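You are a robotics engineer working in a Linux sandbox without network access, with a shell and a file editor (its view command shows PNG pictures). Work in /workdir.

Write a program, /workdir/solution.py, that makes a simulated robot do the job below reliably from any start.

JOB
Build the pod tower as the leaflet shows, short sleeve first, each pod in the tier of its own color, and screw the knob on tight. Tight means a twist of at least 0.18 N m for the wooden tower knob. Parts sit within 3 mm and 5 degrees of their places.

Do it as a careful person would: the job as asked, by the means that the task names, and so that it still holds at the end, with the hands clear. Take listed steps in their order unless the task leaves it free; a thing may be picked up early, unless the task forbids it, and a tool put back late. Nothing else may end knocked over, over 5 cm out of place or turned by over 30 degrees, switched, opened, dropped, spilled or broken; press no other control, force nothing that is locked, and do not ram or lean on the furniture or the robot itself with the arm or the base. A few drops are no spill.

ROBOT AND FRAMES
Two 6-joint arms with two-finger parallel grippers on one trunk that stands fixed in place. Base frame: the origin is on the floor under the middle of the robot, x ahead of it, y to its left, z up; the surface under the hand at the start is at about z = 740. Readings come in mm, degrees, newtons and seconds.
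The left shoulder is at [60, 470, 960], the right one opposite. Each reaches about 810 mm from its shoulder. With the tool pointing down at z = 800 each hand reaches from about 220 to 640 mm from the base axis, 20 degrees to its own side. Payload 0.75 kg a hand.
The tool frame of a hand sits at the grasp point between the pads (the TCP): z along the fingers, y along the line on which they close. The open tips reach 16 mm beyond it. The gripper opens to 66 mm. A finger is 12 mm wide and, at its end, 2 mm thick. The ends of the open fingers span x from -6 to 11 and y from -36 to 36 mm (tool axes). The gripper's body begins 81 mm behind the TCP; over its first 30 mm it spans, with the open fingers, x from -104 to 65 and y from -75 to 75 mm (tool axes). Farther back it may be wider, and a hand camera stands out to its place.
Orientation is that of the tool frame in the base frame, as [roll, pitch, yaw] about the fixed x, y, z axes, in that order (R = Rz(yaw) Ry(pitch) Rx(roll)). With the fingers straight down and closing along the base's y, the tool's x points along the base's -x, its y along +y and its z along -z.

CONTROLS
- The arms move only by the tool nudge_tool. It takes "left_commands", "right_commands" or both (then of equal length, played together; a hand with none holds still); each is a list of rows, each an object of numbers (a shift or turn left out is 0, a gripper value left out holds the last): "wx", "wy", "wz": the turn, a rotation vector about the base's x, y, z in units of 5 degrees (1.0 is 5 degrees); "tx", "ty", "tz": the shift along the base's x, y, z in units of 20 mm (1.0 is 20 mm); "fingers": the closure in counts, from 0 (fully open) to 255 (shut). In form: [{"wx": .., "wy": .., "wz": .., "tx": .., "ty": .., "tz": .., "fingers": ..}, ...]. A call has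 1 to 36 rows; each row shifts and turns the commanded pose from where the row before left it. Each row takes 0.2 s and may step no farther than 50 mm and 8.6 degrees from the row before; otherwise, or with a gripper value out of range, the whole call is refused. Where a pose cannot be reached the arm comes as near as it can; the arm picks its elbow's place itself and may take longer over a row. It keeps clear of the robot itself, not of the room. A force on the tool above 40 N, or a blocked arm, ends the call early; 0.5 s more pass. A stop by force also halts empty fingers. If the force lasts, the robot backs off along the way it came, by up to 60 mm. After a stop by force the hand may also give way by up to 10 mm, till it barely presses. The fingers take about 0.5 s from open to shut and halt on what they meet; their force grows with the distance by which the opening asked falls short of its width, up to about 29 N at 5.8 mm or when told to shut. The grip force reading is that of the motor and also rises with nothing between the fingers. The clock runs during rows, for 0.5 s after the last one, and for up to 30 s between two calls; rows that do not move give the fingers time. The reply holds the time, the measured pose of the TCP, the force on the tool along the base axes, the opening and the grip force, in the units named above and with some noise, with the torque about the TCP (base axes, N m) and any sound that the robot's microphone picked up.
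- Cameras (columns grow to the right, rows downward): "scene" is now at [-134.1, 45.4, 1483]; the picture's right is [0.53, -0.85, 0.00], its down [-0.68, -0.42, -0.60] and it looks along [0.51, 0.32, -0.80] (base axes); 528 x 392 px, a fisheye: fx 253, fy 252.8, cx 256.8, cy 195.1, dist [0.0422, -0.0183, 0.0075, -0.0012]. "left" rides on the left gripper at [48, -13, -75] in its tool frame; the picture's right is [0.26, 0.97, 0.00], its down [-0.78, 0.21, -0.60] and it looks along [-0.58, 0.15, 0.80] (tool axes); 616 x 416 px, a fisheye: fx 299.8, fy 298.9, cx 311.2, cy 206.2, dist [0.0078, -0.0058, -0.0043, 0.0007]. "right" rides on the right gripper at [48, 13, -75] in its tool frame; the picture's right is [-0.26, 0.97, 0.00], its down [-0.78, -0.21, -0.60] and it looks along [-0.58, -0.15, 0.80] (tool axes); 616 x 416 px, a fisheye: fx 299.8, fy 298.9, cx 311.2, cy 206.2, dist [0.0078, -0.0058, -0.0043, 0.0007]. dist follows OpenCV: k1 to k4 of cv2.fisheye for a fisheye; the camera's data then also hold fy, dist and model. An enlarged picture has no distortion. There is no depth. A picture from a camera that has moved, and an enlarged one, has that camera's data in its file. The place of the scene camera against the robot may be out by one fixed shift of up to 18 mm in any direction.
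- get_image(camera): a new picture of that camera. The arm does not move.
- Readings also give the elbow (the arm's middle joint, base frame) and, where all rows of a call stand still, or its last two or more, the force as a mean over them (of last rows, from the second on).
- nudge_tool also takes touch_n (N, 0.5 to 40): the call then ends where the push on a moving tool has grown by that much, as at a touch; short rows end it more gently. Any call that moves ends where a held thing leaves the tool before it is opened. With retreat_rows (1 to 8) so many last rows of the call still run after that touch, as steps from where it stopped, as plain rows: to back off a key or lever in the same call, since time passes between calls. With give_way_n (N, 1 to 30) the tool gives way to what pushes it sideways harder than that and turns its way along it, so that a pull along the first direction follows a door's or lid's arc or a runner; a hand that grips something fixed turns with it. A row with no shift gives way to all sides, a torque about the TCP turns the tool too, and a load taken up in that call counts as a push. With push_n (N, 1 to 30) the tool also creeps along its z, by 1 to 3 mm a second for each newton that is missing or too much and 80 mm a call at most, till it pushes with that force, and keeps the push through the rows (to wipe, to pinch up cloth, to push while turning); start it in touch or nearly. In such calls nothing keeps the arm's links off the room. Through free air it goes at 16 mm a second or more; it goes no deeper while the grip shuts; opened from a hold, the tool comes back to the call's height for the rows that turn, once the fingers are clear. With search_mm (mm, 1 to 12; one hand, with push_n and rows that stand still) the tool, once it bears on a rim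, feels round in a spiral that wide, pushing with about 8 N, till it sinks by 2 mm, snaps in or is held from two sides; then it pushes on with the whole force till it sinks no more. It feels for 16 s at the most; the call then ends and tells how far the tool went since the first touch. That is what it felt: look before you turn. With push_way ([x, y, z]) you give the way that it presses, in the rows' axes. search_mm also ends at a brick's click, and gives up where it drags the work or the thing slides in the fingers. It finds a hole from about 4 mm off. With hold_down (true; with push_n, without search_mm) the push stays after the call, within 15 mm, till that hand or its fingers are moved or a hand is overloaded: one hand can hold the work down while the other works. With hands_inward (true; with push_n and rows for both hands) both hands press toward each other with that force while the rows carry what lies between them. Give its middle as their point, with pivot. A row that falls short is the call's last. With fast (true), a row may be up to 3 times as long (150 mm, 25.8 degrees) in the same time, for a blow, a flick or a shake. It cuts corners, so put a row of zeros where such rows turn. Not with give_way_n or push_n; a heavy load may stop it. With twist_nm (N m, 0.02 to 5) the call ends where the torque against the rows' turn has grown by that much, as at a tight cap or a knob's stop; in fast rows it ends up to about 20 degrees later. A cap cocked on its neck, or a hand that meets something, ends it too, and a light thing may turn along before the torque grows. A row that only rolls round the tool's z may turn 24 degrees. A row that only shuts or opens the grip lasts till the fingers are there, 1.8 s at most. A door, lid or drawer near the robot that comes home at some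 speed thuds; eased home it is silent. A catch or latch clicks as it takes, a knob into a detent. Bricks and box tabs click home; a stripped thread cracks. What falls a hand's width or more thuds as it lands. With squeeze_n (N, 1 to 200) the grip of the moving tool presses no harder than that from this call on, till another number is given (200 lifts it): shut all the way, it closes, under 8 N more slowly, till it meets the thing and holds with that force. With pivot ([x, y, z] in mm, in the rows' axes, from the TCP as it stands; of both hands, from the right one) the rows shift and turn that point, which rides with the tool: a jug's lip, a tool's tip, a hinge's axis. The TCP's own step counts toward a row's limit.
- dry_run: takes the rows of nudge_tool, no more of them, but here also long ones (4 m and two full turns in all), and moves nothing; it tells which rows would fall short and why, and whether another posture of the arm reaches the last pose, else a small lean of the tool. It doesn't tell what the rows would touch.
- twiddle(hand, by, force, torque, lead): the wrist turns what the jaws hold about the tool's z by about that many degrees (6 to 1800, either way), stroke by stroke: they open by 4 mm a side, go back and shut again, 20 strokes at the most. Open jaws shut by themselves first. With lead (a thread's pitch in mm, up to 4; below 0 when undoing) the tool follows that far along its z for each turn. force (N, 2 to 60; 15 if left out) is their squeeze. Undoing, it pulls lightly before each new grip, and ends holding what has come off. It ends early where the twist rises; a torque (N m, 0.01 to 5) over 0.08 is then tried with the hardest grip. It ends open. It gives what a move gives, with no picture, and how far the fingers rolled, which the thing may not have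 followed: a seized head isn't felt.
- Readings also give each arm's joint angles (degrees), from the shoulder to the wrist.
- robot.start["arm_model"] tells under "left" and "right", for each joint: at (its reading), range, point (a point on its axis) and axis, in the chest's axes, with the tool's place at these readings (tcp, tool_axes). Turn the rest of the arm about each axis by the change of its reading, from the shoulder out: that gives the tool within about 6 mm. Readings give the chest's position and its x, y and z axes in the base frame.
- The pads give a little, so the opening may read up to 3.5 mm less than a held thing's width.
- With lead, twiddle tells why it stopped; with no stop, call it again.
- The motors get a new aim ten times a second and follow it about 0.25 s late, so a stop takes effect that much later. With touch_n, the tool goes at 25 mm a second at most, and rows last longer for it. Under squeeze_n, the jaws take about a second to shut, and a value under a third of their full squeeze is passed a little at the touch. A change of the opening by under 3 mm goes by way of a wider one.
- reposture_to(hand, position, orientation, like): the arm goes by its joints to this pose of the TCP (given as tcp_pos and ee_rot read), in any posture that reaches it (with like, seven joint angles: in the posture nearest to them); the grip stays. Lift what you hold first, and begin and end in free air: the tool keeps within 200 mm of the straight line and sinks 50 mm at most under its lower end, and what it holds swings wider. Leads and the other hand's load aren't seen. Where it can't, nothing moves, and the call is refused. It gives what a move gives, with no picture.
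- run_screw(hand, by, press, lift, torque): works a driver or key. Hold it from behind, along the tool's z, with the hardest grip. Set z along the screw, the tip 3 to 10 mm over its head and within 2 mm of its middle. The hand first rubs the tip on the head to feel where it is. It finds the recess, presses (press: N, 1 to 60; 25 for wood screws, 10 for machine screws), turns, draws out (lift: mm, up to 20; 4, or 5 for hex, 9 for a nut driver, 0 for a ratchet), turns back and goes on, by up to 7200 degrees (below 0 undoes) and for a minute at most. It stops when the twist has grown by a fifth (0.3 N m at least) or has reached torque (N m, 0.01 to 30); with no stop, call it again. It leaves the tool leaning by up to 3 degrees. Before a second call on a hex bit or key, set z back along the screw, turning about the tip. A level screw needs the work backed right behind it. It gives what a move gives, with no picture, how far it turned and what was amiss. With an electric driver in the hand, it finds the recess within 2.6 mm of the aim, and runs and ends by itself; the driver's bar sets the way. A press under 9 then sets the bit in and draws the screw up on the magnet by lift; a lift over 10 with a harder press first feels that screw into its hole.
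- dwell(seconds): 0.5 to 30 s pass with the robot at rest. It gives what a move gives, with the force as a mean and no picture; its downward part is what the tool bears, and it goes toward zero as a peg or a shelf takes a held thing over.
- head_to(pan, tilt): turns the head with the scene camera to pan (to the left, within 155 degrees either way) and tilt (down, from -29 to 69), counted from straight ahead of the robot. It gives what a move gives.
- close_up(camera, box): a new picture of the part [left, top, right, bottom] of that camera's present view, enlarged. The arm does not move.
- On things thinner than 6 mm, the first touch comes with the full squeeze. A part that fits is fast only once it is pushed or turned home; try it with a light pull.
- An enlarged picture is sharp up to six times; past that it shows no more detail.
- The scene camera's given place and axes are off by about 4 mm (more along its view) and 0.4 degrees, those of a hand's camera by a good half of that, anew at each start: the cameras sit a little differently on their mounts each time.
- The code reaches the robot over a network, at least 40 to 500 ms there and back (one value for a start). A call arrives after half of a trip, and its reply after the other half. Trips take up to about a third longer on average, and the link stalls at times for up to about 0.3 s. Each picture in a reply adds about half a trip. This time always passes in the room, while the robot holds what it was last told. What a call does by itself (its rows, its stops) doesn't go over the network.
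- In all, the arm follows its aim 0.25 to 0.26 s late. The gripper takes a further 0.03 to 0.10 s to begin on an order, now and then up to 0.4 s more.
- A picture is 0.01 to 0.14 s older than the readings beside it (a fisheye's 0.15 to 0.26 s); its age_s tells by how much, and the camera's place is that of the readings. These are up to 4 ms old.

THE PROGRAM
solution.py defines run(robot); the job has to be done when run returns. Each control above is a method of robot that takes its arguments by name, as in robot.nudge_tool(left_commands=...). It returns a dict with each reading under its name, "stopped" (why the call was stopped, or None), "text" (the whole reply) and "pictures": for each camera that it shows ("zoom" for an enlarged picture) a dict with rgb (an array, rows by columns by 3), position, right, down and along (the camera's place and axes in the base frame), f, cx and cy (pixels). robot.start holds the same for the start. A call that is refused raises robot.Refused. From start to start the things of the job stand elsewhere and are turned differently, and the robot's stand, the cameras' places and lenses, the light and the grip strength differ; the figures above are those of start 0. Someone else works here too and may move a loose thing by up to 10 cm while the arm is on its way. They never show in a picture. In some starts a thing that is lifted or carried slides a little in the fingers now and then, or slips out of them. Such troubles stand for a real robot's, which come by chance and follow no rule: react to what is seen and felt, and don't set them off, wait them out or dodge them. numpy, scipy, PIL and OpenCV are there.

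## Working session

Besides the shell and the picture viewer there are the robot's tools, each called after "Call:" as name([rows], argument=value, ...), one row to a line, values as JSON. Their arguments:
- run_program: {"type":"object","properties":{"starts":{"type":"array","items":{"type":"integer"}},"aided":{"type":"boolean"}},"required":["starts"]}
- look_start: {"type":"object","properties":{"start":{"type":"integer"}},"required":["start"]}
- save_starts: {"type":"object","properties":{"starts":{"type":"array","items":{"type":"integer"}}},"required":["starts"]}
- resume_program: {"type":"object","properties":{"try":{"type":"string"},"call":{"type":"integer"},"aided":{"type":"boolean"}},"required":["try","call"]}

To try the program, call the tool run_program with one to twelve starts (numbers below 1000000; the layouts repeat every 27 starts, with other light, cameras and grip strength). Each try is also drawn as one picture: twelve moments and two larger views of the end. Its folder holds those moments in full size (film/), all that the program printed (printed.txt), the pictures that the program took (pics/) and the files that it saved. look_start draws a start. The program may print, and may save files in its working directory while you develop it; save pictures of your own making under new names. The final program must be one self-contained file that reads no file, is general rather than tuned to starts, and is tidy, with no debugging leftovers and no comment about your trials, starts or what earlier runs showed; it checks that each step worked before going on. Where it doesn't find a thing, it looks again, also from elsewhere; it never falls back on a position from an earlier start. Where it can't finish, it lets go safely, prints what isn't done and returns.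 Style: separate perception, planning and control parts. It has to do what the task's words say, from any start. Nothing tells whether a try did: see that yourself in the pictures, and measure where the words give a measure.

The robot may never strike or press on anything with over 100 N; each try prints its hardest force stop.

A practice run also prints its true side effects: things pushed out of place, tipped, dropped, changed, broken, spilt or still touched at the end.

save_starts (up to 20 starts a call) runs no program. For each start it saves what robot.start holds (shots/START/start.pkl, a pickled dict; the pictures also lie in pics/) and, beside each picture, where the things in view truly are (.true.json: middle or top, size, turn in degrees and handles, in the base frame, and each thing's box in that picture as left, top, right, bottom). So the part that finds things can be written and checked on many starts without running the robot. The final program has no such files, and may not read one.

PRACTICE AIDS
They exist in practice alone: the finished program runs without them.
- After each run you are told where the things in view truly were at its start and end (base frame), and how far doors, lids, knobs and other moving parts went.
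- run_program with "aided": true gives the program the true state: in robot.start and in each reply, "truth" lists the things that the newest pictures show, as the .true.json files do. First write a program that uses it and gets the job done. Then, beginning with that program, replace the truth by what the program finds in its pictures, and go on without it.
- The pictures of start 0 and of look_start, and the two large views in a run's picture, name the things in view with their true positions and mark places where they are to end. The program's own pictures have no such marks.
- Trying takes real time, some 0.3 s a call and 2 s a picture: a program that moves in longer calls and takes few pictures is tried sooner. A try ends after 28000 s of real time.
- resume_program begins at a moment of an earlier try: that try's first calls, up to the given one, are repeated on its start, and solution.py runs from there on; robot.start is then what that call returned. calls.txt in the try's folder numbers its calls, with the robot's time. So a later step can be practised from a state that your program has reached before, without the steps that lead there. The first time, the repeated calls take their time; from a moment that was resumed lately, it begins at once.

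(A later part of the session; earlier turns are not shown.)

```bash
cd /workdir && cat dev/src/00_head.py dev/src/10_geometry.py dev/src/20_parts.py
```

```text
"""Builds the pod tower: short sleeve, red tier, red pods, long sleeve, green tier,
green pods, ferrule and knob, on the post of the foot.

Lengths are in mm and angles in degrees, in the robot's base frame, unless noted.
"""
import copy
import itertools
from collections import Counter
from contextlib import suppress
from dataclasses import dataclass, replace

import cv2
import numpy as np
from scipy.optimize import least_squares, linear_sum_assignment
from scipy.spatial import ConvexHull
from scipy.spatial.transform import Rotation


# ======================================================================================
# Geometry: poses, cameras and the arms' kinematics
# ======================================================================================

HANDS = ("left", "right")
SIDE = {"left": 1.0, "right": -1.0}
SHOULDER = {hand: np.array([60.0, 470.0 * SIDE[hand], 960.0]) for hand in HANDS}
UPPER_ARM = np.array([59.6, 0.0, 300.0])
FOREARM = 300.0
WRIST_TO_TCP = 199.7
FLANGE_TO_TOOL = np.array([[0.0, 0, 1], [0, 1, 0], [-1, 0, 0]])
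TOOL_DOWN = np.diag([-1.0, 1, -1])
TABLE = 740.0
FULL_OPENING = 66.0
UP = np.array([0.0, 0, 1])


def rx(degrees):
    c, s = np.cos(np.radians(degrees)), np.sin(np.radians(degrees))
    return np.array([[1, 0, 0], [0, c, -s], [0, s, c]])


def ry(degrees):
    c, s = np.cos(np.radians(degrees)), np.sin(np.radians(degrees))
    return np.array([[c, 0, s], [0, 1, 0], [-s, 0, c]])


def rz(degrees):
    c, s = np.cos(np.radians(degrees)), np.sin(np.radians(degrees))
    return np.array([[c, -s, 0], [s, c, 0], [0, 0, 1]])


def turn(vector):
    """The rotation matrix of a rotation vector in degrees."""
    return cv2.Rodrigues(np.radians(np.asarray(vector, float)))[0]


def turn_of(matrix):
    """The rotation vector, in degrees, of a rotation matrix."""
    return Rotation.from_matrix(matrix).as_rotvec(degrees=True)


def norm(v):
    return np.linalg.norm(v, axis=-1)


def unit(v):
    return v / (norm(v)[..., None] + 1e-12)


def heading(v):
    return np.degrees(np.arctan2(v[1], v[0]))


def angle_between(a, b):
    return np.degrees(np.arccos(np.clip(unit(a) @ unit(b), -1, 1)))


def wrap(angle, period=360.0):
    return (angle + period / 2) % period - period / 2


def ring(radius, z=0.0, count=32):
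    a = np.linspace(0, 2 * np.pi, count, endpoint=False)
    return np.stack([radius * np.cos(a), radius * np.sin(a), np.full(count, float(z))], 1)


class Pose:
    """A rigid placement, or a stack of them: position p and axes R (as columns)."""

    def __init__(self, p=(0, 0, 0), R=None):
        self.p = np.array(p, float)
        self.R = np.eye(3) if R is None else np.array(R, float)

    @staticmethod
    def stack(poses):
        return Pose([pose.p for pose in poses], [pose.R for pose in poses])

    def __getitem__(self, index):
        return Pose(self.p[index], self.R[index])

    def __matmul__(self, other):
        return Pose(self.p + (self.R @ other.p[..., None])[..., 0], self.R @ other.R)

    def inv(self):
        return Pose(-self.R.T @ self.p, self.R.T)

    def to_world(self, points):
        return np.asarray(points, float) @ self.R.T + self.p

    def to_local(self, points):
        return (np.asarray(points, float) - self.p) @ self.R

    def shifted(self, by):
        return Pose(self.p + by, self.R)

    def toward(self, other, share):
        return Pose(self.p + share * (other.p - self.p),
                    turn(share * turn_of(other.R @ self.R.T)) @ self.R)

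    @property
    def yaw(self):
        return heading(self.R[:, 0])

    @property
    def lean(self):
        return angle_between(self.R[:, 2], UP)


def tool_axes(azimuth, tilt, roll=0.0):
    """Fingers down, then leaning their tips by tilt toward the azimuth."""
    return rz(azimuth) @ ry(-tilt) @ TOOL_DOWN @ rz(roll)


class Camera:
    """A picture with its lens and the pose from which it was taken."""

    def __init__(self, picture):
        axes = np.array([picture["right"], picture["down"], picture["along"]], float).T
        u, _, v = np.linalg.svd(axes)
        self.told = self.pose = Pose(picture["position"], u @ v)
        self.focal = np.array([picture["f"], picture.get("fy", picture["f"])], float)
        self.centre = np.array([picture["cx"], picture["cy"]], float)
        self.dist = picture.get("dist")
        self.rgb = picture["rgb"]
        self.size = np.array(self.rgb.shape[1::-1])

    def at(self, pose):
        moved = copy.copy(self)
        moved.pose = pose
        return moved

    def _spread(self, angle):
        return 1 + sum(k * angle ** (2 * i + 2) for i, k in enumerate(self.dist))

    def pixel_of(self, local):
        if self.dist is None:
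            flat = local[..., :2] / np.maximum(local[..., 2:], 1e-3)
        else:
            r = norm(local[..., :2]) + 1e-9
            angle = np.arctan2(r, local[..., 2])
            flat = local[..., :2] * (angle * self._spread(angle) / r)[..., None]
        return flat * self.focal + self.centre

    def project(self, points):
        return self.pixel_of(self.pose.to_local(points))

    def ray(self, pixels):
        flat = (np.asarray(pixels, float) - self.centre) / self.focal
        if self.dist is not None:
            r = norm(flat) + 1e-9
            angle = r
            for _ in range(6):
                angle = r / self._spread(angle)
            local = np.concatenate([flat * (np.sin(angle) / r)[..., None], np.cos(angle)[..., None]], -1)
        else:
            local = unit(np.concatenate([flat, np.ones_like(flat[..., :1])], -1))
        return local @ self.pose.R.T

    def on_level(self, pixels, z):
        ray = self.ray(pixels)
        return self.pose.p + ray * ((z - self.pose.p[2]) / ray[..., 2])[..., None]

    def shows(self, pixels, margin=0):
        return np.all((pixels >= margin) & (pixels <= self.size - 1 - margin), axis=-1)


def arm_points(hand, q):
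    """Elbow, wrist and tool pose of the nominal arm at six joint angles."""
    s = -SIDE[hand]
    R = rz(s * q[0]) @ ry(q[1])
    elbow = SHOULDER[hand] + R @ UPPER_ARM
    R = R @ ry(q[2] - 90)
    wrist = elbow + FOREARM * R[:, 0]
    R = R @ rx(s * q[3]) @ ry(q[4]) @ rx(s * q[5])
    return elbow, wrist, Pose(wrist + WRIST_TO_TCP * R[:, 0], R @ FLANGE_TO_TOOL)


def forward(hand, q):
    return arm_points(hand, q)[2]


def inverse(hand, tool):
    """Joint angles of the nominal arm, elbow up and wrist bent down; NaN out of reach."""
    s = -SIDE[hand]
    wrist = tool.p - WRIST_TO_TCP * tool.R[..., 2] - SHOULDER[hand]
    x, y, z = np.moveaxis(wrist, -1, 0)
    upper = norm(UPPER_ARM)
    span = np.where((norm(wrist) > 100) & (norm(wrist) < upper + FOREARM), norm(wrist), np.nan)
    azimuth, slope = np.arctan2(y, x), np.arctan2(np.hypot(x, y), z)
    first = slope - np.arccos((span ** 2 + upper ** 2 - FOREARM ** 2) / (2 * span * upper))
    second = slope + np.arccos((span ** 2 + FOREARM ** 2 - upper ** 2) / (2 * span * FOREARM))
    shoulder = first - np.arctan2(UPPER_ARM[0], UPPER_ARM[2])
    along = np.stack([np.sin(second) * np.cos(azimuth), np.sin(second) * np.sin(azimuth), np.cos(second)], -1)
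    across = np.stack([-np.sin(azimuth), np.cos(azimuth), 0 * azimuth], -1)
    m = np.stack([along, across, np.cross(along, across)], -2) @ tool.R @ FLANGE_TO_TOOL.T
    return np.degrees(np.stack([s * azimuth, shoulder, second - shoulder, s * np.arctan2(m[..., 1, 0], -m[..., 2, 0]),
                                np.arccos(np.clip(m[..., 0, 0], -1, 1)), s * np.arctan2(m[..., 0, 1], m[..., 0, 2])], -1))


HAND_CAMERA = {
    "left": Pose([48.0, -12.46, -75.45], turn(np.degrees([-0.5444, -0.4187, 1.2652]))),
    "right": Pose([48.0, 12.46, -75.45], turn(np.degrees([-0.4482, -0.5833, 1.7599]))),
}


class ArmModel:
    """Where a hand and its camera truly are, given the joint readings."""

    # Spread of the joints' zeros, the base's shift and lean, the camera's shift and turn.
    SPREAD = np.array([2, 1, 1, 4, 3, 4] + [5, 5, 4] + [0.4, 0.4] + [3, 3, 3] + [0.3, 0.3, 0.3])

    def __init__(self, hand, errors=None):
        errors = np.zeros(len(self.SPREAD)) if errors is None else np.asarray(errors, float)
        self.hand = hand
        self.zeros = errors[:6]
        lean = turn([errors[9], errors[10], 0])
        self.base = Pose(SHOULDER[hand] + errors[6:9] - lean @ SHOULDER[hand], lean)
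        mount = HAND_CAMERA[hand]
        self.mount = Pose(mount.p + errors[11:14], turn(errors[14:17]) @ mount.R)

    def tool(self, q):
        return self.base @ forward(self.hand, q + self.zeros)

    def joints(self, tool):
        return inverse(self.hand, self.base.inv() @ tool) - self.zeros

    def readings(self, camera):
        """The joint readings at which a picture of the hand's camera was taken."""
        return inverse(self.hand, camera.told @ HAND_CAMERA[self.hand].inv())

    def locate(self, camera):
        return camera.at(self.tool(self.readings(camera)) @ self.mount)


# ======================================================================================
# Shapes of the parts and of the gripper
# ======================================================================================


def rounded_square(half, corner, z, count=48):
    """Points round a square with rounded corners."""
    along = np.linspace(-1, 1, count // 4 - 2) * (half - corner)
    arc = np.radians([30, 60])
    side = np.r_[np.stack([np.full_like(along, half), along], 1),
                 half - corner + corner * np.stack([np.cos(arc), np.sin(arc)], 1)]
    side = np.c_[side, np.full(len(side), float(z))]
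    return np.concatenate([side @ rz(a).T for a in (0, 90, 180, 270)])


def lattice(*axes):
    """All points with coordinates from the given lists."""
    return np.array(list(itertools.product(*axes)), float)


class Solid:
    """A convex body, given by its corners."""

    def __init__(self, corners):
        self.corners = np.asarray(corners, float)
        self.planes = np.unique(ConvexHull(self.corners).equations.round(5), axis=0)

    def hides(self, points, eye, margin):
        """Which of the points the body, grown by the margin, hides from the eye."""
        outside = points @ self.planes[:, :3].T + self.planes[:, 3] - margin
        rate = (eye - points) @ self.planes[:, :3].T
        share = -outside / np.where(abs(rate) < 1e-9, 1e-9, rate)
        enter = np.where(rate < 0, share, 0).max(1)
        leave = np.where(rate >= 0, share, 1).min(1)
        return np.maximum(enter, 0) < leave


class Shape:
    """A part's body and the edges that show in pictures; its origin is the middle of its underside.

    The fingers take it at the height pinch, where it is width wide. A square part looks the
    same every 90 degrees, a two-way part also upside down.
    """

    def __init__(self, paint, height, radius, pinch=0.0, width=0.0, square=False, two_way=False):
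        self.paint, self.height, self.radius = paint, height, radius
        self.pinch, self.width, self.square, self.two_way = pinch, width, square, two_way
        self.solids, self.cones, self.curves, self.spots = [], [], [], {}

    def loop(self, points):
        self.curves.append((points, unit(np.roll(points, -1, 0) - np.roll(points, 1, 0))))
        return self

    def rim(self, radius, z, centre=(0, 0), count=32):
        return self.loop(ring(radius, z, min(count, int(4 * radius))) + [*centre, 0])

    def cone(self, r0, z0, r1, z1, lower=True, upper=True):
        self.solids.append(Solid(np.r_[ring(r0, z0, 20), ring(r1, z1, 20)]))
        self.cones.append((r0, z0, r1, z1))
        for radius, z, sharp in ((r0, z0, lower), (r1, z1, upper)):
            if sharp:
                self.rim(radius, z)
        return self

    def slab(self, half, corner, z0, z1, count=48):
        self.solids.append(Solid(np.r_[rounded_square(half, corner, z0, 16), rounded_square(half, corner, z1, 16)]))
        return self.loop(rounded_square(half, corner, z0, count)).loop(rounded_square(half, corner, z1, count))

    def post(self, half, z0, z1):
        self.solids.append(Solid(lattice((-half, half), (-half, half), (z0, z1))))
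        for x, y in lattice((-half, half), (-half, half)):
            self.curves.append((np.linspace([x, y, z0 + 2], [x, y, z1 - 2], 16), np.tile(UP, (16, 1))))
        return self

    def showing(self, paint, *points):
        """Names points of the surface that bear the paint."""
        self.spots[paint] = np.concatenate(points)
        return self

    @property
    def corners(self):
        return np.concatenate([solid.corners for solid in self.solids])

    def hides(self, points, eye, margin):
        return np.any([solid.hides(points, eye, margin) for solid in self.solids], axis=0)

    def edges(self, eye):
        """Points of the edges and outlines that an eye sees, with their directions."""
        curves = list(self.curves)
        for r0, z0, r1, z1 in self.cones:
            cosine = (r0 - (r0 - r1) / (z1 - z0) * (eye[2] - z0)) / max(norm(eye[:2]), 1e-6)
            shares = np.linspace(0, 1, min(int(z1 - z0) // 2, 14) + 2)[1:-1, None]
            for sign in (1, -1) if abs(cosine) < 1 else ():
                out = rz(heading(eye) + sign * np.degrees(np.arccos(cosine)))[:, 0]
                low, high = r0 * out + z0 * UP, r1 * out + z1 * UP
                curves.append((low + shares * (high - low), np.tile(unit(high - low), (len(shares), 1))))
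        points, tangents = (np.concatenate(column) for column in zip(*curves))
        seen = ~self.hides(points, eye, -0.4)
        return points[seen], tangents[seen]

    def flips(self):
        """The turns, end over end, after which it looks the same."""
        return [Pose(), Pose([0, 0, self.height], ry(180))][:1 + self.two_way]

    def rests(self):
        """The ways in which it can lie on a level, with its middle over the origin; upright first."""
        rests = [Pose()]
        if not self.square:
            outline = np.unique([(side * r, z) for r0, z0, r1, z1 in self.cones
                                 for r, z in ((r0, z0), (r1, z1)) for side in (1, -1)], axis=0)
            hull = ConvexHull(outline)
            for ends, (out, up, offset) in zip(hull.simplices, hull.equations):
                wide = norm(outline[ends[0]] - outline[ends[1]]) > 9
                if wide and (out > 0.01 or (up > 0.99 and not self.two_way)):
                    axes = ry(90 + np.degrees(np.arctan2(up, out)))
                    rests.append(Pose([-axes[0, 2] * self.height / 2, 0, -offset], axes))
        return rests


HOLES = 34.0 * np.array([[1, 1], [-1, 1], [-1, -1], [1, -1]])
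FOOT_PLATE, TIER_PLATE, POD_BODY, POST_TOP = 14.0, 5.0, 28.0, 169.0


def sleeve_shape(length):
    shape = Shape("steel", length, 10.5, length - 13, 21, two_way=True)
    shape.cone(10.5, 0.2, 10.5, length - 0.2).rim(6.9, length - 0.4).rim(6.9, 0.4)
    shape.showing("steel", ring(10.5, 6, 10), ring(10.5, length - 6, 10))
    return shape.showing("dark", ring(3, 0, 8), ring(3, length, 8))


def tier_shape(paint):
    shape = Shape(paint, 24, 82, 16.5, 19, square=True).slab(61, 12, 0, TIER_PLATE, 64)
    shape.slab(9.4, 4, TIER_PLATE, 24, 24).loop(rounded_square(5, 0.5, 24, 20))
    for hole in HOLES:
        shape.rim(20.3, TIER_PLATE, hole, 20)
    bar = lattice(np.linspace(-54, 54, 9), (-6, 6), [TIER_PLATE])
    return shape.showing(paint, bar, bar @ rz(90))


def pod_shape(paint):
    shape = Shape(paint, 44, 23, 38.5, 46).cone(15.4, 0, 19.7, POD_BODY, upper=False).cone(22.8, POD_BODY, 22.8, 44)
    shape.showing(paint, ring(17, 44, 12), ring(22.8, 36, 10), ring(17.6, 14, 10), ring(9, 0, 6))
    return shape.rim(11.6, 44).showing("pale", ring(8.5, 44, 10))


SHAPES = {
    "foot": Shape("dark", POST_TOP, 87, 75, 9, square=True).slab(61.8, 4, 0.7, FOOT_PLATE - 0.7, 80)
    .post(4.45, FOOT_PLATE, 138).cone(2.85, 143, 2.85, POST_TOP - 0.6, lower=False)
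    .showing("dark", rounded_square(52, 4, FOOT_PLATE, 32)),
    "red tier": tier_shape("red"),
    "green tier": tier_shape("green"),
    "red pod": pod_shape("red"),
    "green pod": pod_shape("green"),
    "knob": Shape("wood", 34, 17, 23.5, 34).cone(11, 0, 11, 18, upper=False).cone(17, 18, 17, 29)
    .cone(17, 29, 12, 34, lower=False).showing("wood", ring(8, 34, 10), ring(14.5, 31.5, 10), ring(14, 18, 10)),
    "ferrule": Shape("brass", 12, 14, 6, 28, two_way=True).cone(14, 0, 14, 12).rim(3.6, 11.6).rim(3.6, 0.4)
    .showing("brass", ring(9.5, 12, 12), ring(9.5, 0, 12)),
    "long sleeve": sleeve_shape(54),
    "short sleeve": sleeve_shape(28),
}


def leaflet_steps():
    """The leaflet's steps: a kind of part, the kind that bears it, and its seats in the bearer's frame."""
    steps, level = [], FOOT_PLATE
    for kind in ("short sleeve", "red tier", "long sleeve", "green tier", "ferrule", "knob"):
        steps.append((kind, "foot", [Pose([0, 0, level])]))
        if kind.endswith("tier"):
            steps.append((kind.replace("tier", "pod"), kind, [Pose([*hole, TIER_PLATE - POD_BODY]) for hole in HOLES]))
        level += SHAPES[kind].height
    return steps


STEPS = leaflet_steps()
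ALL_KINDS = ["foot"] + [kind for kind, _, seats in STEPS for _ in seats]


class Part:
    """One thing of the job and where it is thought to be."""

    def __init__(self, kind, pose, shape=None):
        self.kind, self.pose = kind, pose
        self.shape = shape or SHAPES[kind]

    def at(self, pose):
        return Part(self.kind, pose, self.shape)

    def moved(self, motion):
        return self.at(motion @ self.pose)

    @property
    def middle(self):
        return self.pose.to_world([0, 0, self.shape.height / 2])

    @property
    def corners(self):
        return self.pose.to_world(self.shape.corners)

    def hides(self, points, eye, margin):
        return self.shape.hides(self.pose.to_local(points), self.pose.to_local(eye), margin)


# Cuts through a finger: where along the tool's z, from and to along its x, from and to out from the opening.
FINGER = np.array([[16, -4, 8, 0.5, 2.5], [-40, -18, 20, 6, 20], [-52, -25, 32, 7.5, 25], [-78, -25, 34, 9, 38]])
PADS = np.array([2.0, 0, 8])  # where in the tool's frame a part is pinched


def fingers_at(tool, opening):
    """The two fingers, as a thing that may hide others."""
    shape = Shape("dark", 0, 110)
    for side in (1, -1):
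        cuts = [lattice(cut[1:3], side * (opening / 2 + cut[3:]), cut[:1]) for cut in FINGER]
        shape.solids += [Solid(np.concatenate(cuts[:2])), Solid(np.concatenate(cuts[1:]))]
    return Part("fingers", tool, shape)


def finger_points():
    """Points on the outside of the shut fingers."""
    points = []
    for z in np.arange(16, -79, -5.0):
        x0, x1, inner, outer = (np.interp(-z, -FINGER[:, 0], column) for column in FINGER.T[1:])
        points.append(lattice(np.linspace(x0, x1, int(x1 - x0) // 8 + 2), (-outer, -inner, inner, outer), [z]))
    return np.concatenate(points)


def body_points():
    """Points on the gripper's rail, motor, two cameras and wrist."""
    boxes = (((-24, 30), (-75, 75), (-106, -78)), ((-42, 18), (-20, 20), (-133, -85)),
             ((-114, -42), (-21, 21), (-130, -90)), ((30, 67), (-26, 26), (-110, -72)),
             ((-32, 32), (-32, 32), (-235, -110)))
    points = []
    for box in boxes:
        inside = lattice(*(np.linspace(low, high, (high - low) // 13 + 2) for low, high in box))
        points.append(inside[(inside[..., None] == box).any((1, 2))])
    return np.concatenate(points)


FINGER_POINTS, BODY_POINTS = finger_points(), body_points()
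```

```bash
cd /workdir && cat dev/src/30_edges.py dev/src/35_find.py dev/src/40_calib.py
```

```text
# ======================================================================================
# Perception: laying the parts' shapes over the edges and colours in a picture
# ======================================================================================

# Range of hue and least saturation of each paint, in the plane of log(red / green), log(blue / green).
PAINTS = {"red": (-22, 25, 0.4), "green": (175, 245, 0.28), "brass": (-105, -64, 0.3), "wood": (-68, -30, 0.2),
          "steel": (80, 175, 0.0)}
WHITE = np.array([0.03, -0.1], np.float32)


def sample(image, pixels):
    """The image's values at an array of pixel positions with two leading axes."""
    pixels = np.clip(pixels, -1e4, 1e4).astype(np.float32)
    return cv2.remap(image, pixels[..., 0], pixels[..., 1], cv2.INTER_LINEAR, borderMode=cv2.BORDER_REPLICATE)


def blurred(image, sigma):
    return cv2.GaussianBlur(image.astype(np.float32), (0, 0), sigma)


def disc(radius):
    return cv2.getStructuringElement(cv2.MORPH_ELLIPSE, (2 * int(radius) + 1,) * 2)


def nudge(frame, step):
    """The motion that shifts and turns by the six values of step, in and about the frame."""
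    return frame @ Pose(step[:3], turn(step[3:])) @ frame.inv()


class Sight:
    """What a camera can see past the things that are in its way."""

    def __init__(self, camera, screens=()):
        self.camera, self.screens = camera, list(screens)

    def behind(self, things):
        """The same sight with more things in the way."""
        sight = copy.copy(self)
        sight.screens = self.screens + list(things)
        return sight

    def covered_by(self, parts, margin=0):
        """Which pixels the parts cover."""
        cover = np.zeros(self.camera.size[::-1], np.uint8)
        for part in parts:
            for solid in part.shape.solids:
                pixels = self.camera.project(part.pose.to_world(solid.corners))
                cv2.fillConvexPoly(cover, cv2.convexHull(np.clip(pixels, -1e4, 1e4).round().astype(np.int32)), 1)
        return cv2.dilate(cover, disc(margin)) > 0

    def unhidden(self, points, part, fellows=()):
        """Which of the part's points are in the picture and not behind a fellow or a screen."""
        camera, eye = self.camera, self.camera.pose.p
        seen = camera.shows(camera.project(points), 3) & (camera.pose.to_local(points)[:, 2] > 15)
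        for other in [*fellows, *self.screens]:
            sizes = [np.hypot(p.shape.radius, p.shape.height / 2) / norm(p.middle - eye) for p in (part, other)]
            apart = np.radians(angle_between(part.middle - eye, other.middle - eye))
            if other is not part and seen.any() and apart < np.arcsin(np.minimum(sizes, 1)).sum():
                seen[seen] = ~other.hides(points[seen], eye, -0.4 if other in fellows else 0.6)
        return seen

    def edges(self, parts):
        """Visible edge points of the parts, their pixels, the normals there and the pixels per mm."""
        camera, eye = self.camera, self.camera.pose.p
        found = []
        for part in parts:
            points, tangents = part.shape.edges(part.pose.to_local(eye))
            points, tangents = part.pose.to_world(points), tangents @ part.pose.R.T
            found.append(np.c_[points, tangents][self.unhidden(points, part, parts)])
        points, tangents = np.split(np.concatenate(found), 2, axis=1)
        pixels = camera.project(points)
        normals = unit(camera.project(points + 0.2 * tangents) - pixels) @ [[0, 1], [-1, 0]]
        across = unit(np.cross(tangents, points - eye))
        scale = abs(((camera.project(points + 0.2 * across) - pixels) * normals).sum(1)) / 0.2
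        return points, pixels, normals, scale

    def share_in_sight(self, part):
        """The share of the part's edges that nothing else hides."""
        points = part.pose.to_world(part.shape.edges(part.pose.to_local(self.camera.pose.p))[0])
        return self.unhidden(points, part).mean()


class View(Sight):
    """A picture, prepared for finding edges and colours."""

    def __init__(self, camera, screens=()):
        super().__init__(camera, screens)
        self.image = blurred(np.log(camera.rgb + np.float32(20)), 0.8)
        smooth = np.log(blurred(camera.rgb, 1.2) + 4)
        self.tint = smooth[..., ::2] - smooth[..., 1:2] - WHITE
        self.light = smooth.mean(2)
        self._maps = {}

    def paint(self, name):
        """Where the picture shows that paint."""
        if name not in self._maps:
            hue, saturation = np.degrees(np.arctan2(self.tint[..., 1], self.tint[..., 0])), norm(self.tint)
            light = self.light - np.percentile(self.light[::4, ::4], 60)
            first, last, least = PAINTS.get(name, (0, 0, 0))
            plain = {"dark": light < -0.35, "pale": (light > -0.35) & (saturation < 0.3),
                     "steel": (light < 0.25) & (saturation < 0.15),
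                     "speck": cv2.morphologyEx(light, cv2.MORPH_BLACKHAT, np.ones((25, 25))) > 0.3}
            shows = ((hue - first) % 360 < last - first) & (saturation > least) | plain.get(name, False)
            self._maps[name] = shows.astype(np.float32)
        return self._maps[name]

    def nearest_edges(self, pixels, normals, reach):
        """Offset along each normal of the likeliest edge within reach pixels, and its clearness, 0 to 1."""
        steps = np.linspace(-1, 1, 25)
        lines = pixels[:, None] + (reach[:, None] * steps)[..., None] * normals[:, None]
        along = (normals @ [[0, 1], [-1, 0]])[:, None]
        rise = sum(sample(self.image, lines + k * along + normals[:, None])
                   - sample(self.image, lines + k * along - normals[:, None]) for k in (-1.5, 0, 1.5)) / 3
        strength = norm(rise)
        peak = (strength[:, 1:-1] >= strength[:, :-2]) & (strength[:, 1:-1] >= strength[:, 2:])
        merit = peak * np.sqrt(strength[:, 1:-1]) * np.exp(-steps[1:-1] ** 2)
        rows, best = np.arange(len(pixels)), merit.argmax(1) + 1
        low, top, high = (strength[rows, best + k] for k in (-1, 0, 1))
        fine = np.clip(0.5 * (high - low) / (2 * top - low - high + 1e-9), -0.5, 0.5)
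        offset = (steps[best] + fine / 12) * reach
        agreement, grain = self._grain((pixels + offset[:, None] * normals)[None], normals, 1.0)
        aligned = np.clip(4 * agreement[0] / (grain[0] + 1e-6) - 2, 0, 1)
        return offset, peak.any(1) * aligned * np.clip((top - 0.02) / 0.06, 0, 1)

    def _grain(self, pixels, normals, blur):
        """How strongly the picture is edged across each normal, and in whatever direction."""
        blur = max(round(blur * 2) / 2, 0.5)
        if blur not in self._maps:
            gx, gy = (cv2.Sobel(self.image, -1, 1 - k, k) / 4 for k in (0, 1))
            tensor = np.stack([(gx * gx - gy * gy).sum(2), 2 * (gx * gy).sum(2)], -1)
            self._maps[blur] = blurred(tensor / np.sqrt(norm(tensor) + 1e-6)[..., None], blur) * (1 + blur / 2)
        doubled = np.stack([normals[..., 0] ** 2 - normals[..., 1] ** 2, 2 * normals[..., 0] * normals[..., 1]], -1)
        tensor = sample(self._maps[blur], pixels)
        return np.maximum((tensor * doubled).sum(-1), 0), norm(tensor)

    def painted(self, part, shifts=np.zeros((1, 3))):
        """The share of the part's paints that shows where it should, after each of the shifts."""
        share, eye = np.ones(len(shifts)), self.camera.pose.p
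        for paint, spots in part.shape.spots.items():
            points = part.pose.to_world(spots)
            points = points[self.unhidden(points, part) & ~part.hides(points + 3 * unit(eye - points), eye, 0.5)]
            if len(points) > 3:
                share *= sample(self.paint(paint), self.camera.project(points + shifts[:, None])).mean(1)
        return share

    def merits(self, parts, shifts, blur):
        """How well the parts match the picture after each of the shifts; blur is in mm."""
        points, _, normals, scale = self.edges(parts)
        if len(points) < 20:
            return np.zeros(len(shifts))
        edged = self._grain(self.camera.project(points + shifts[:, None]), normals, blur * np.median(scale))[0]
        return (edged / (edged + 0.12)).sum(1) / (len(points) + 10) * (0.4 + 0.6 * self.painted(parts[-1], shifts))


def best_motion(views, parts, turns, shifts, blur):
    """The one of the turns, followed by one of the shifts, that matches the parts best with the pictures."""
    merits = np.array([sum(view.merits([part.moved(motion) for part in parts], shifts, blur) for view in views)
                       for motion in turns])
    row, column = np.unravel_index(merits.argmax(), merits.shape)
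    return turns[row].shifted(shifts[column])


def fit(views, parts, frame, spread, reaches=(3.0, 2.0, 1.2, 0.8)):
    """The motion, of about that spread in the frame, that lays the parts on the pictures' edges.

    Also gives the share of the visible edge points that were found.
    """
    step, spread = np.zeros(6), np.asarray(spread, float)
    for reach in reaches:
        motion, rows = nudge(frame, step), []
        probes = [nudge(frame, step + 0.01 * e) @ motion.inv() for e in np.eye(6)]
        for view in views:
            points, pixels, normals, scale = view.edges([part.moved(motion) for part in parts])
            if len(points):
                offset, clear = view.nearest_edges(pixels, normals, reach * scale + 1.5)
                slopes = [((view.camera.project(p.to_world(points)) - pixels) * normals).sum(1) / 0.01 for p in probes]
                rows.append(np.c_[np.stack([offset, *slopes], 1) / (0.15 * scale + 0.3)[:, None], clear])
        if sum(map(len, rows)) < 12:
            return Pose(), 0.0
        rows, change = np.concatenate(rows), np.zeros(6)
        offset, slopes, clear = rows[:, 0], rows[:, 1:7], rows[:, 7]
        for width in (3 * reach, 2 * reach, 1.5 * reach, 1.5 * reach):
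            weight = clear / (1 + ((offset - slopes @ change) / width) ** 2) ** 2 / 2.5 ** 2
            change = np.linalg.solve(slopes.T @ (slopes * weight[:, None]) + np.diag(spread ** -2),
                                     slopes.T @ (weight * offset) - step / spread ** 2)
        step = step + change
    return nudge(frame, step), float(np.mean(clear * (abs(offset - slopes @ change) < 2.5)))

# ======================================================================================
# Perception: finding the parts, the table and whatever else stands on it
# ======================================================================================

NEAR, FAR, WIDE = 150.0, 900.0, 750.0  # the stretch of the table's level that is mapped
CELL = 2.5
ON_TABLE = (4, 4, 0.01, 0.01, 0.01, 5)  # spread of a resting part's pose
GOOD_MATCH = 0.55


def level_points(cell, z=TABLE):
    """A grid over the mapped stretch: rows run from far to near, columns from left to right."""
    x, y = np.meshgrid(np.arange(FAR, NEAR, -cell), np.arange(WIDE, -WIDE, -cell), indexing="ij")
    return np.stack([x, y, np.full_like(x, z)], -1)


def cell_of(points):
    """Column and row in the maps, not rounded."""
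    return (np.array([WIDE, FAR]) - np.asarray(points)[..., 1::-1]) / CELL


def footprint(points):
    """The cells of the map under the points' convex hull."""
    cells = np.zeros((int((FAR - NEAR) / CELL), int(2 * WIDE / CELL)), np.uint8)
    return cv2.fillConvexPoly(cells, cv2.convexHull((cell_of(points) * 16).round().astype(np.int32)), 1, shift=4) > 0


def distance_to(cells):
    """The distance from each cell of the map to the nearest of those cells."""
    return np.maximum(CELL * cv2.distanceTransform((~cells).astype(np.uint8), cv2.DIST_L2, 5) - 0.5, 0)


def look_up(cells, points):
    """A map's values under the points."""
    column, row = np.clip(cell_of(points).round().astype(int), 0, np.array(cells.shape[1::-1]) - 1).T
    return cells[row, column]


def flat_shifts(reach, step):
    steps = np.arange(-(reach // step), reach // step + 1) * step
    return lattice(steps, steps, [0])


def mosaic(cameras):
    """One camera that looks straight down, with 1 mm pixels on the table, made of pictures from one place."""
    points, eye = level_points(1.0), cameras[0].pose.p
    rgb, best = np.zeros(points.shape, np.uint8), np.full(points.shape[:2], -np.inf)
    for camera in cameras:
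        pixels = cv2.resize(camera.project(level_points(5.0) + [-2, -2, 0]).astype(np.float32), best.shape[::-1])
        inside = np.minimum(pixels, camera.size - 1 - pixels).min(-1)
        worth = np.where(inside > 0, inside + camera.focal[0], inside)
        rgb[worth > best] = sample(camera.rgb, pixels)[worth > best]
        best = np.maximum(best, worth)
    return Camera({"rgb": rgb, "position": eye, "right": [0, -1, 0], "down": [-1, 0, 0], "along": [0, 0, -1],
                   "f": eye[2] - TABLE, "cx": WIDE - eye[1], "cy": FAR - eye[0]})


def likely_places(view, shape, region):
    """Places on the table where the shape's paint shows and nothing known accounts for it."""
    points = level_points(2 * CELL, TABLE + min(shape.height * 0.7, 12 if shape.square else 40))
    pixels = view.camera.project(points)
    paint = view.paint(shape.paint) * ~view.covered_by(view.screens, 3)
    if shape.paint == "steel":
        paint = paint * view.paint("speck")
    cover = sample(paint, pixels) * view.camera.shows(pixels) * region[::2, ::2]
    size = shape.radius / (2 * CELL)
    cover = blurred(cover, 0.6 * size) - blurred(cover, 1.8 * size)
    peaks = (cover >= cv2.dilate(cover, disc(size))) & (cover > 0.1)
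    return points[peaks][np.argsort(-cover[peaks])][:14, :2]


def refit(view, part, spread=ON_TABLE):
    """The part laid exactly on the picture, and how well it matches there, 0 to 1."""
    motion, share = fit([view], [part], Pose(part.middle), spread)
    part = part.moved(motion)
    return part, share * min(1.0, 0.3 + view.painted(part)[0]) * min(1.0, 0.5 + view.share_in_sight(part))


def yaws_about(place, angles):
    return [nudge(Pose(place), [0, 0, 0, 0, 0, angle]) for angle in angles]


def match_near(view, kind, place, rest, spread=ON_TABLE):
    """The best match for a part that rests in the given way near the place."""
    part = Part(kind, rest.shifted([*place, TABLE]))
    angles = range(0, 90, 5) if part.shape.square else range(0, 360, 15) if 5 < rest.lean < 175 else [0]
    shifts = flat_shifts(18 + 0.4 * part.shape.height * (not part.shape.square), 3)
    return refit(view, part.moved(best_motion([view], [part], yaws_about(part.middle, angles), shifts, 2.0)), spread)


def find_parts(view, wanted, region, fallen=False, spread=ON_TABLE, witnesses=()):
    """Looks in a region of the table for upright, or for fallen, parts of the wanted kinds.

    Other views may bear witness where two matches vie with each other.
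    """
    found = []
    for _, kinds in itertools.groupby(SHAPES, lambda k: (SHAPES[k].paint, SHAPES[k].square)):
        missing = [kind for kind in kinds for _ in range(wanted.count(kind))]
        if not missing:
            continue
        rest_of_view = view.behind(found)
        matches = [match_near(rest_of_view, kind, place, rest, spread)
                   for place in likely_places(rest_of_view, SHAPES[missing[0]], region) for kind in sorted(set(missing))
                   for rest in (SHAPES[kind].rests()[1:] if fallen else [Pose()])]
        ranks = {part: match + 2 * sum(w.merits([part], flat_shifts(3, 1), 1.0).max() / len(witnesses) for w in witnesses)
                 for part, match in matches if match > GOOD_MATCH}
        for part in sorted(ranks, key=ranks.get, reverse=True):
            if part.kind in missing and not any(overlap(part, other) for other in found):
                missing.remove(part.kind)
                found.append(part)
    return found


def overlap(a, b):
    """Whether two resting parts would take up the same room."""
    sizes = [0.7 * p.shape.radius if p.shape.square else min(p.shape.radius, p.shape.height / 2) for p in (a, b)]
    return norm((a.middle - b.middle)[:2]) < 0.9 * sum(sizes) + 8 * (a.shape.paint == b.shape.paint)


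def bare_table(view):
    """Which pixels of a mosaic show the bare table top."""
    middle = np.s_[250:550:4, 300:-300:4]
    tint = np.median(view.tint[middle].reshape(-1, 2), axis=0)
    bare = (norm(blurred(view.tint, 1.5) - tint) < 0.13) & (view.light > np.median(view.light[middle]) - 0.9)
    bare = cv2.morphologyEx(bare.astype(np.uint8), cv2.MORPH_OPEN, disc(2))
    _, patches, stats, _ = cv2.connectedComponentsWithStats(bare)
    return patches == 1 + stats[1:, cv2.CC_STAT_AREA].argmax(), bare > 0


def table_top(view):
    """The cells of the map that lie on the table."""
    outline = cv2.convexHull(cv2.findNonZero(bare_table(view)[0].astype(np.uint8)))
    top = cv2.fillConvexPoly(np.zeros(view.light.shape, np.float32), outline, 1)
    return sample(top, view.camera.project(level_points(CELL))) > 0.5


def clutter_heights(view, parts, table):
    """How high, at the most, things that are no part of the job stand on each cell of the table."""
    strange = ~bare_table(view)[1] & ~view.covered_by(parts, 6)
    strange = cv2.morphologyEx(strange.astype(np.float32), cv2.MORPH_OPEN, disc(5))
    strange = cv2.morphologyEx(strange, cv2.MORPH_CLOSE, disc(5))
    hidden = np.maximum(strange, view.covered_by(parts, 6))
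    standing = table & (sample(strange, view.camera.project(level_points(CELL))) > 0.5)
    heights = np.zeros(table.shape, np.float32)
    for height in range(20, 300, 20):
        heights[standing] = height
        standing &= sample(hidden, view.camera.project(level_points(CELL, TABLE + height))) > 0.5
    return heights

# ======================================================================================
# Perception: learning the errors of the arms and cameras from the pods' lids
# ======================================================================================

POD_TOP = np.array([0, 0, SHAPES["red pod"].height])


class Calibration:
    """Adjusts both arm models, the scene camera and the pods' places until all sightings agree."""

    SCENE_SPREAD = np.array([11, 11, 11, 0.4, 0.4, 0.4])

    def __init__(self, scene, pods):
        self.scene, self.kinds = scene, [pod.kind for pod in pods]
        self.lids = np.array([pod.pose.to_world(POD_TOP) for pod in pods])
        self.sightings = []
        self.spread = np.r_[ArmModel.SPREAD, ArmModel.SPREAD, self.SCENE_SPREAD, np.full(2 * len(pods), 50.0)]
        self.values = np.zeros(len(self.spread))

    def unpack(self, values):
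        """The arm models, the motion that corrects the scene camera, and the lids' places."""
        left, right, scene, lids = np.split(values, np.cumsum([len(ArmModel.SPREAD)] * 2 + [6]))
        return ({"left": ArmModel("left", left), "right": ArmModel("right", right)},
                nudge(Pose(self.scene.pose.p), scene), self.lids + lids.reshape(-1, 2) @ np.eye(2, 3))

    def misses(self, values):
        """By how much each lid is seen away from where it should be, in units of the expected noise."""
        models, correction, lids = self.unpack(values)
        misses = [(self.scene.at(correction @ self.scene.pose).project(lids) - self.scene.project(self.lids)) / 0.4]
        for hand, q, camera, numbers, pixels in self.sightings:
            misses.append((camera.at(models[hand].tool(q) @ models[hand].mount).project(lids[numbers]) - pixels) / 0.6)
        return np.concatenate(misses)

    def add(self, hand, camera, pods):
        """Takes in the pods that a hand's camera has seen; tells whether they could be told apart."""
        models, _, lids = self.unpack(self.values)
        seen = np.array([pod.pose.to_world(POD_TOP) for pod in pods]).reshape(-1, 3)
        numbers, chosen = self._pair(seen, [pod.kind for pod in pods], lids)
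        if len(numbers) < 3:
            return False
        self.sightings.append((hand, models[hand].readings(camera), camera, numbers, camera.project(seen[chosen])))
        self.values = least_squares(self._residuals, self.values, x_scale=self.spread, max_nfev=12).x
        return True

    def _residuals(self, values):
        misses = self.misses(values)
        soft = 1 + (norm(misses)[:, None] / 3) ** 2
        return np.r_[(misses / soft ** 0.25).ravel(), values / self.spread]

    def _pair(self, seen, kinds, lids):
        """Matches the seen lids with the known ones, allowing for a common shift and turn."""
        alike = np.array([[a == b for b in kinds] for a in self.kinds]).reshape(len(lids), -1)
        best, pairs = -np.inf, ([], [])
        for (known, new), yaw in itertools.product(np.argwhere(alike), range(-9, 10, 3)):
            shift = norm(lids[known] - seen[new])
            distances = norm(lids[:, None] - ((seen - seen[new]) @ rz(yaw).T + lids[known])) + 1000 * ~alike
            rows, columns = linear_sum_assignment(np.minimum(distances, 30))
            worth = (30 - np.minimum(distances[rows, columns], 30)).sum() - 0.2 * shift
            if shift < 90 and worth > best:
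                close = distances[rows, columns] < 30
                best, pairs = worth, (rows[close], columns[close])
        return pairs
```

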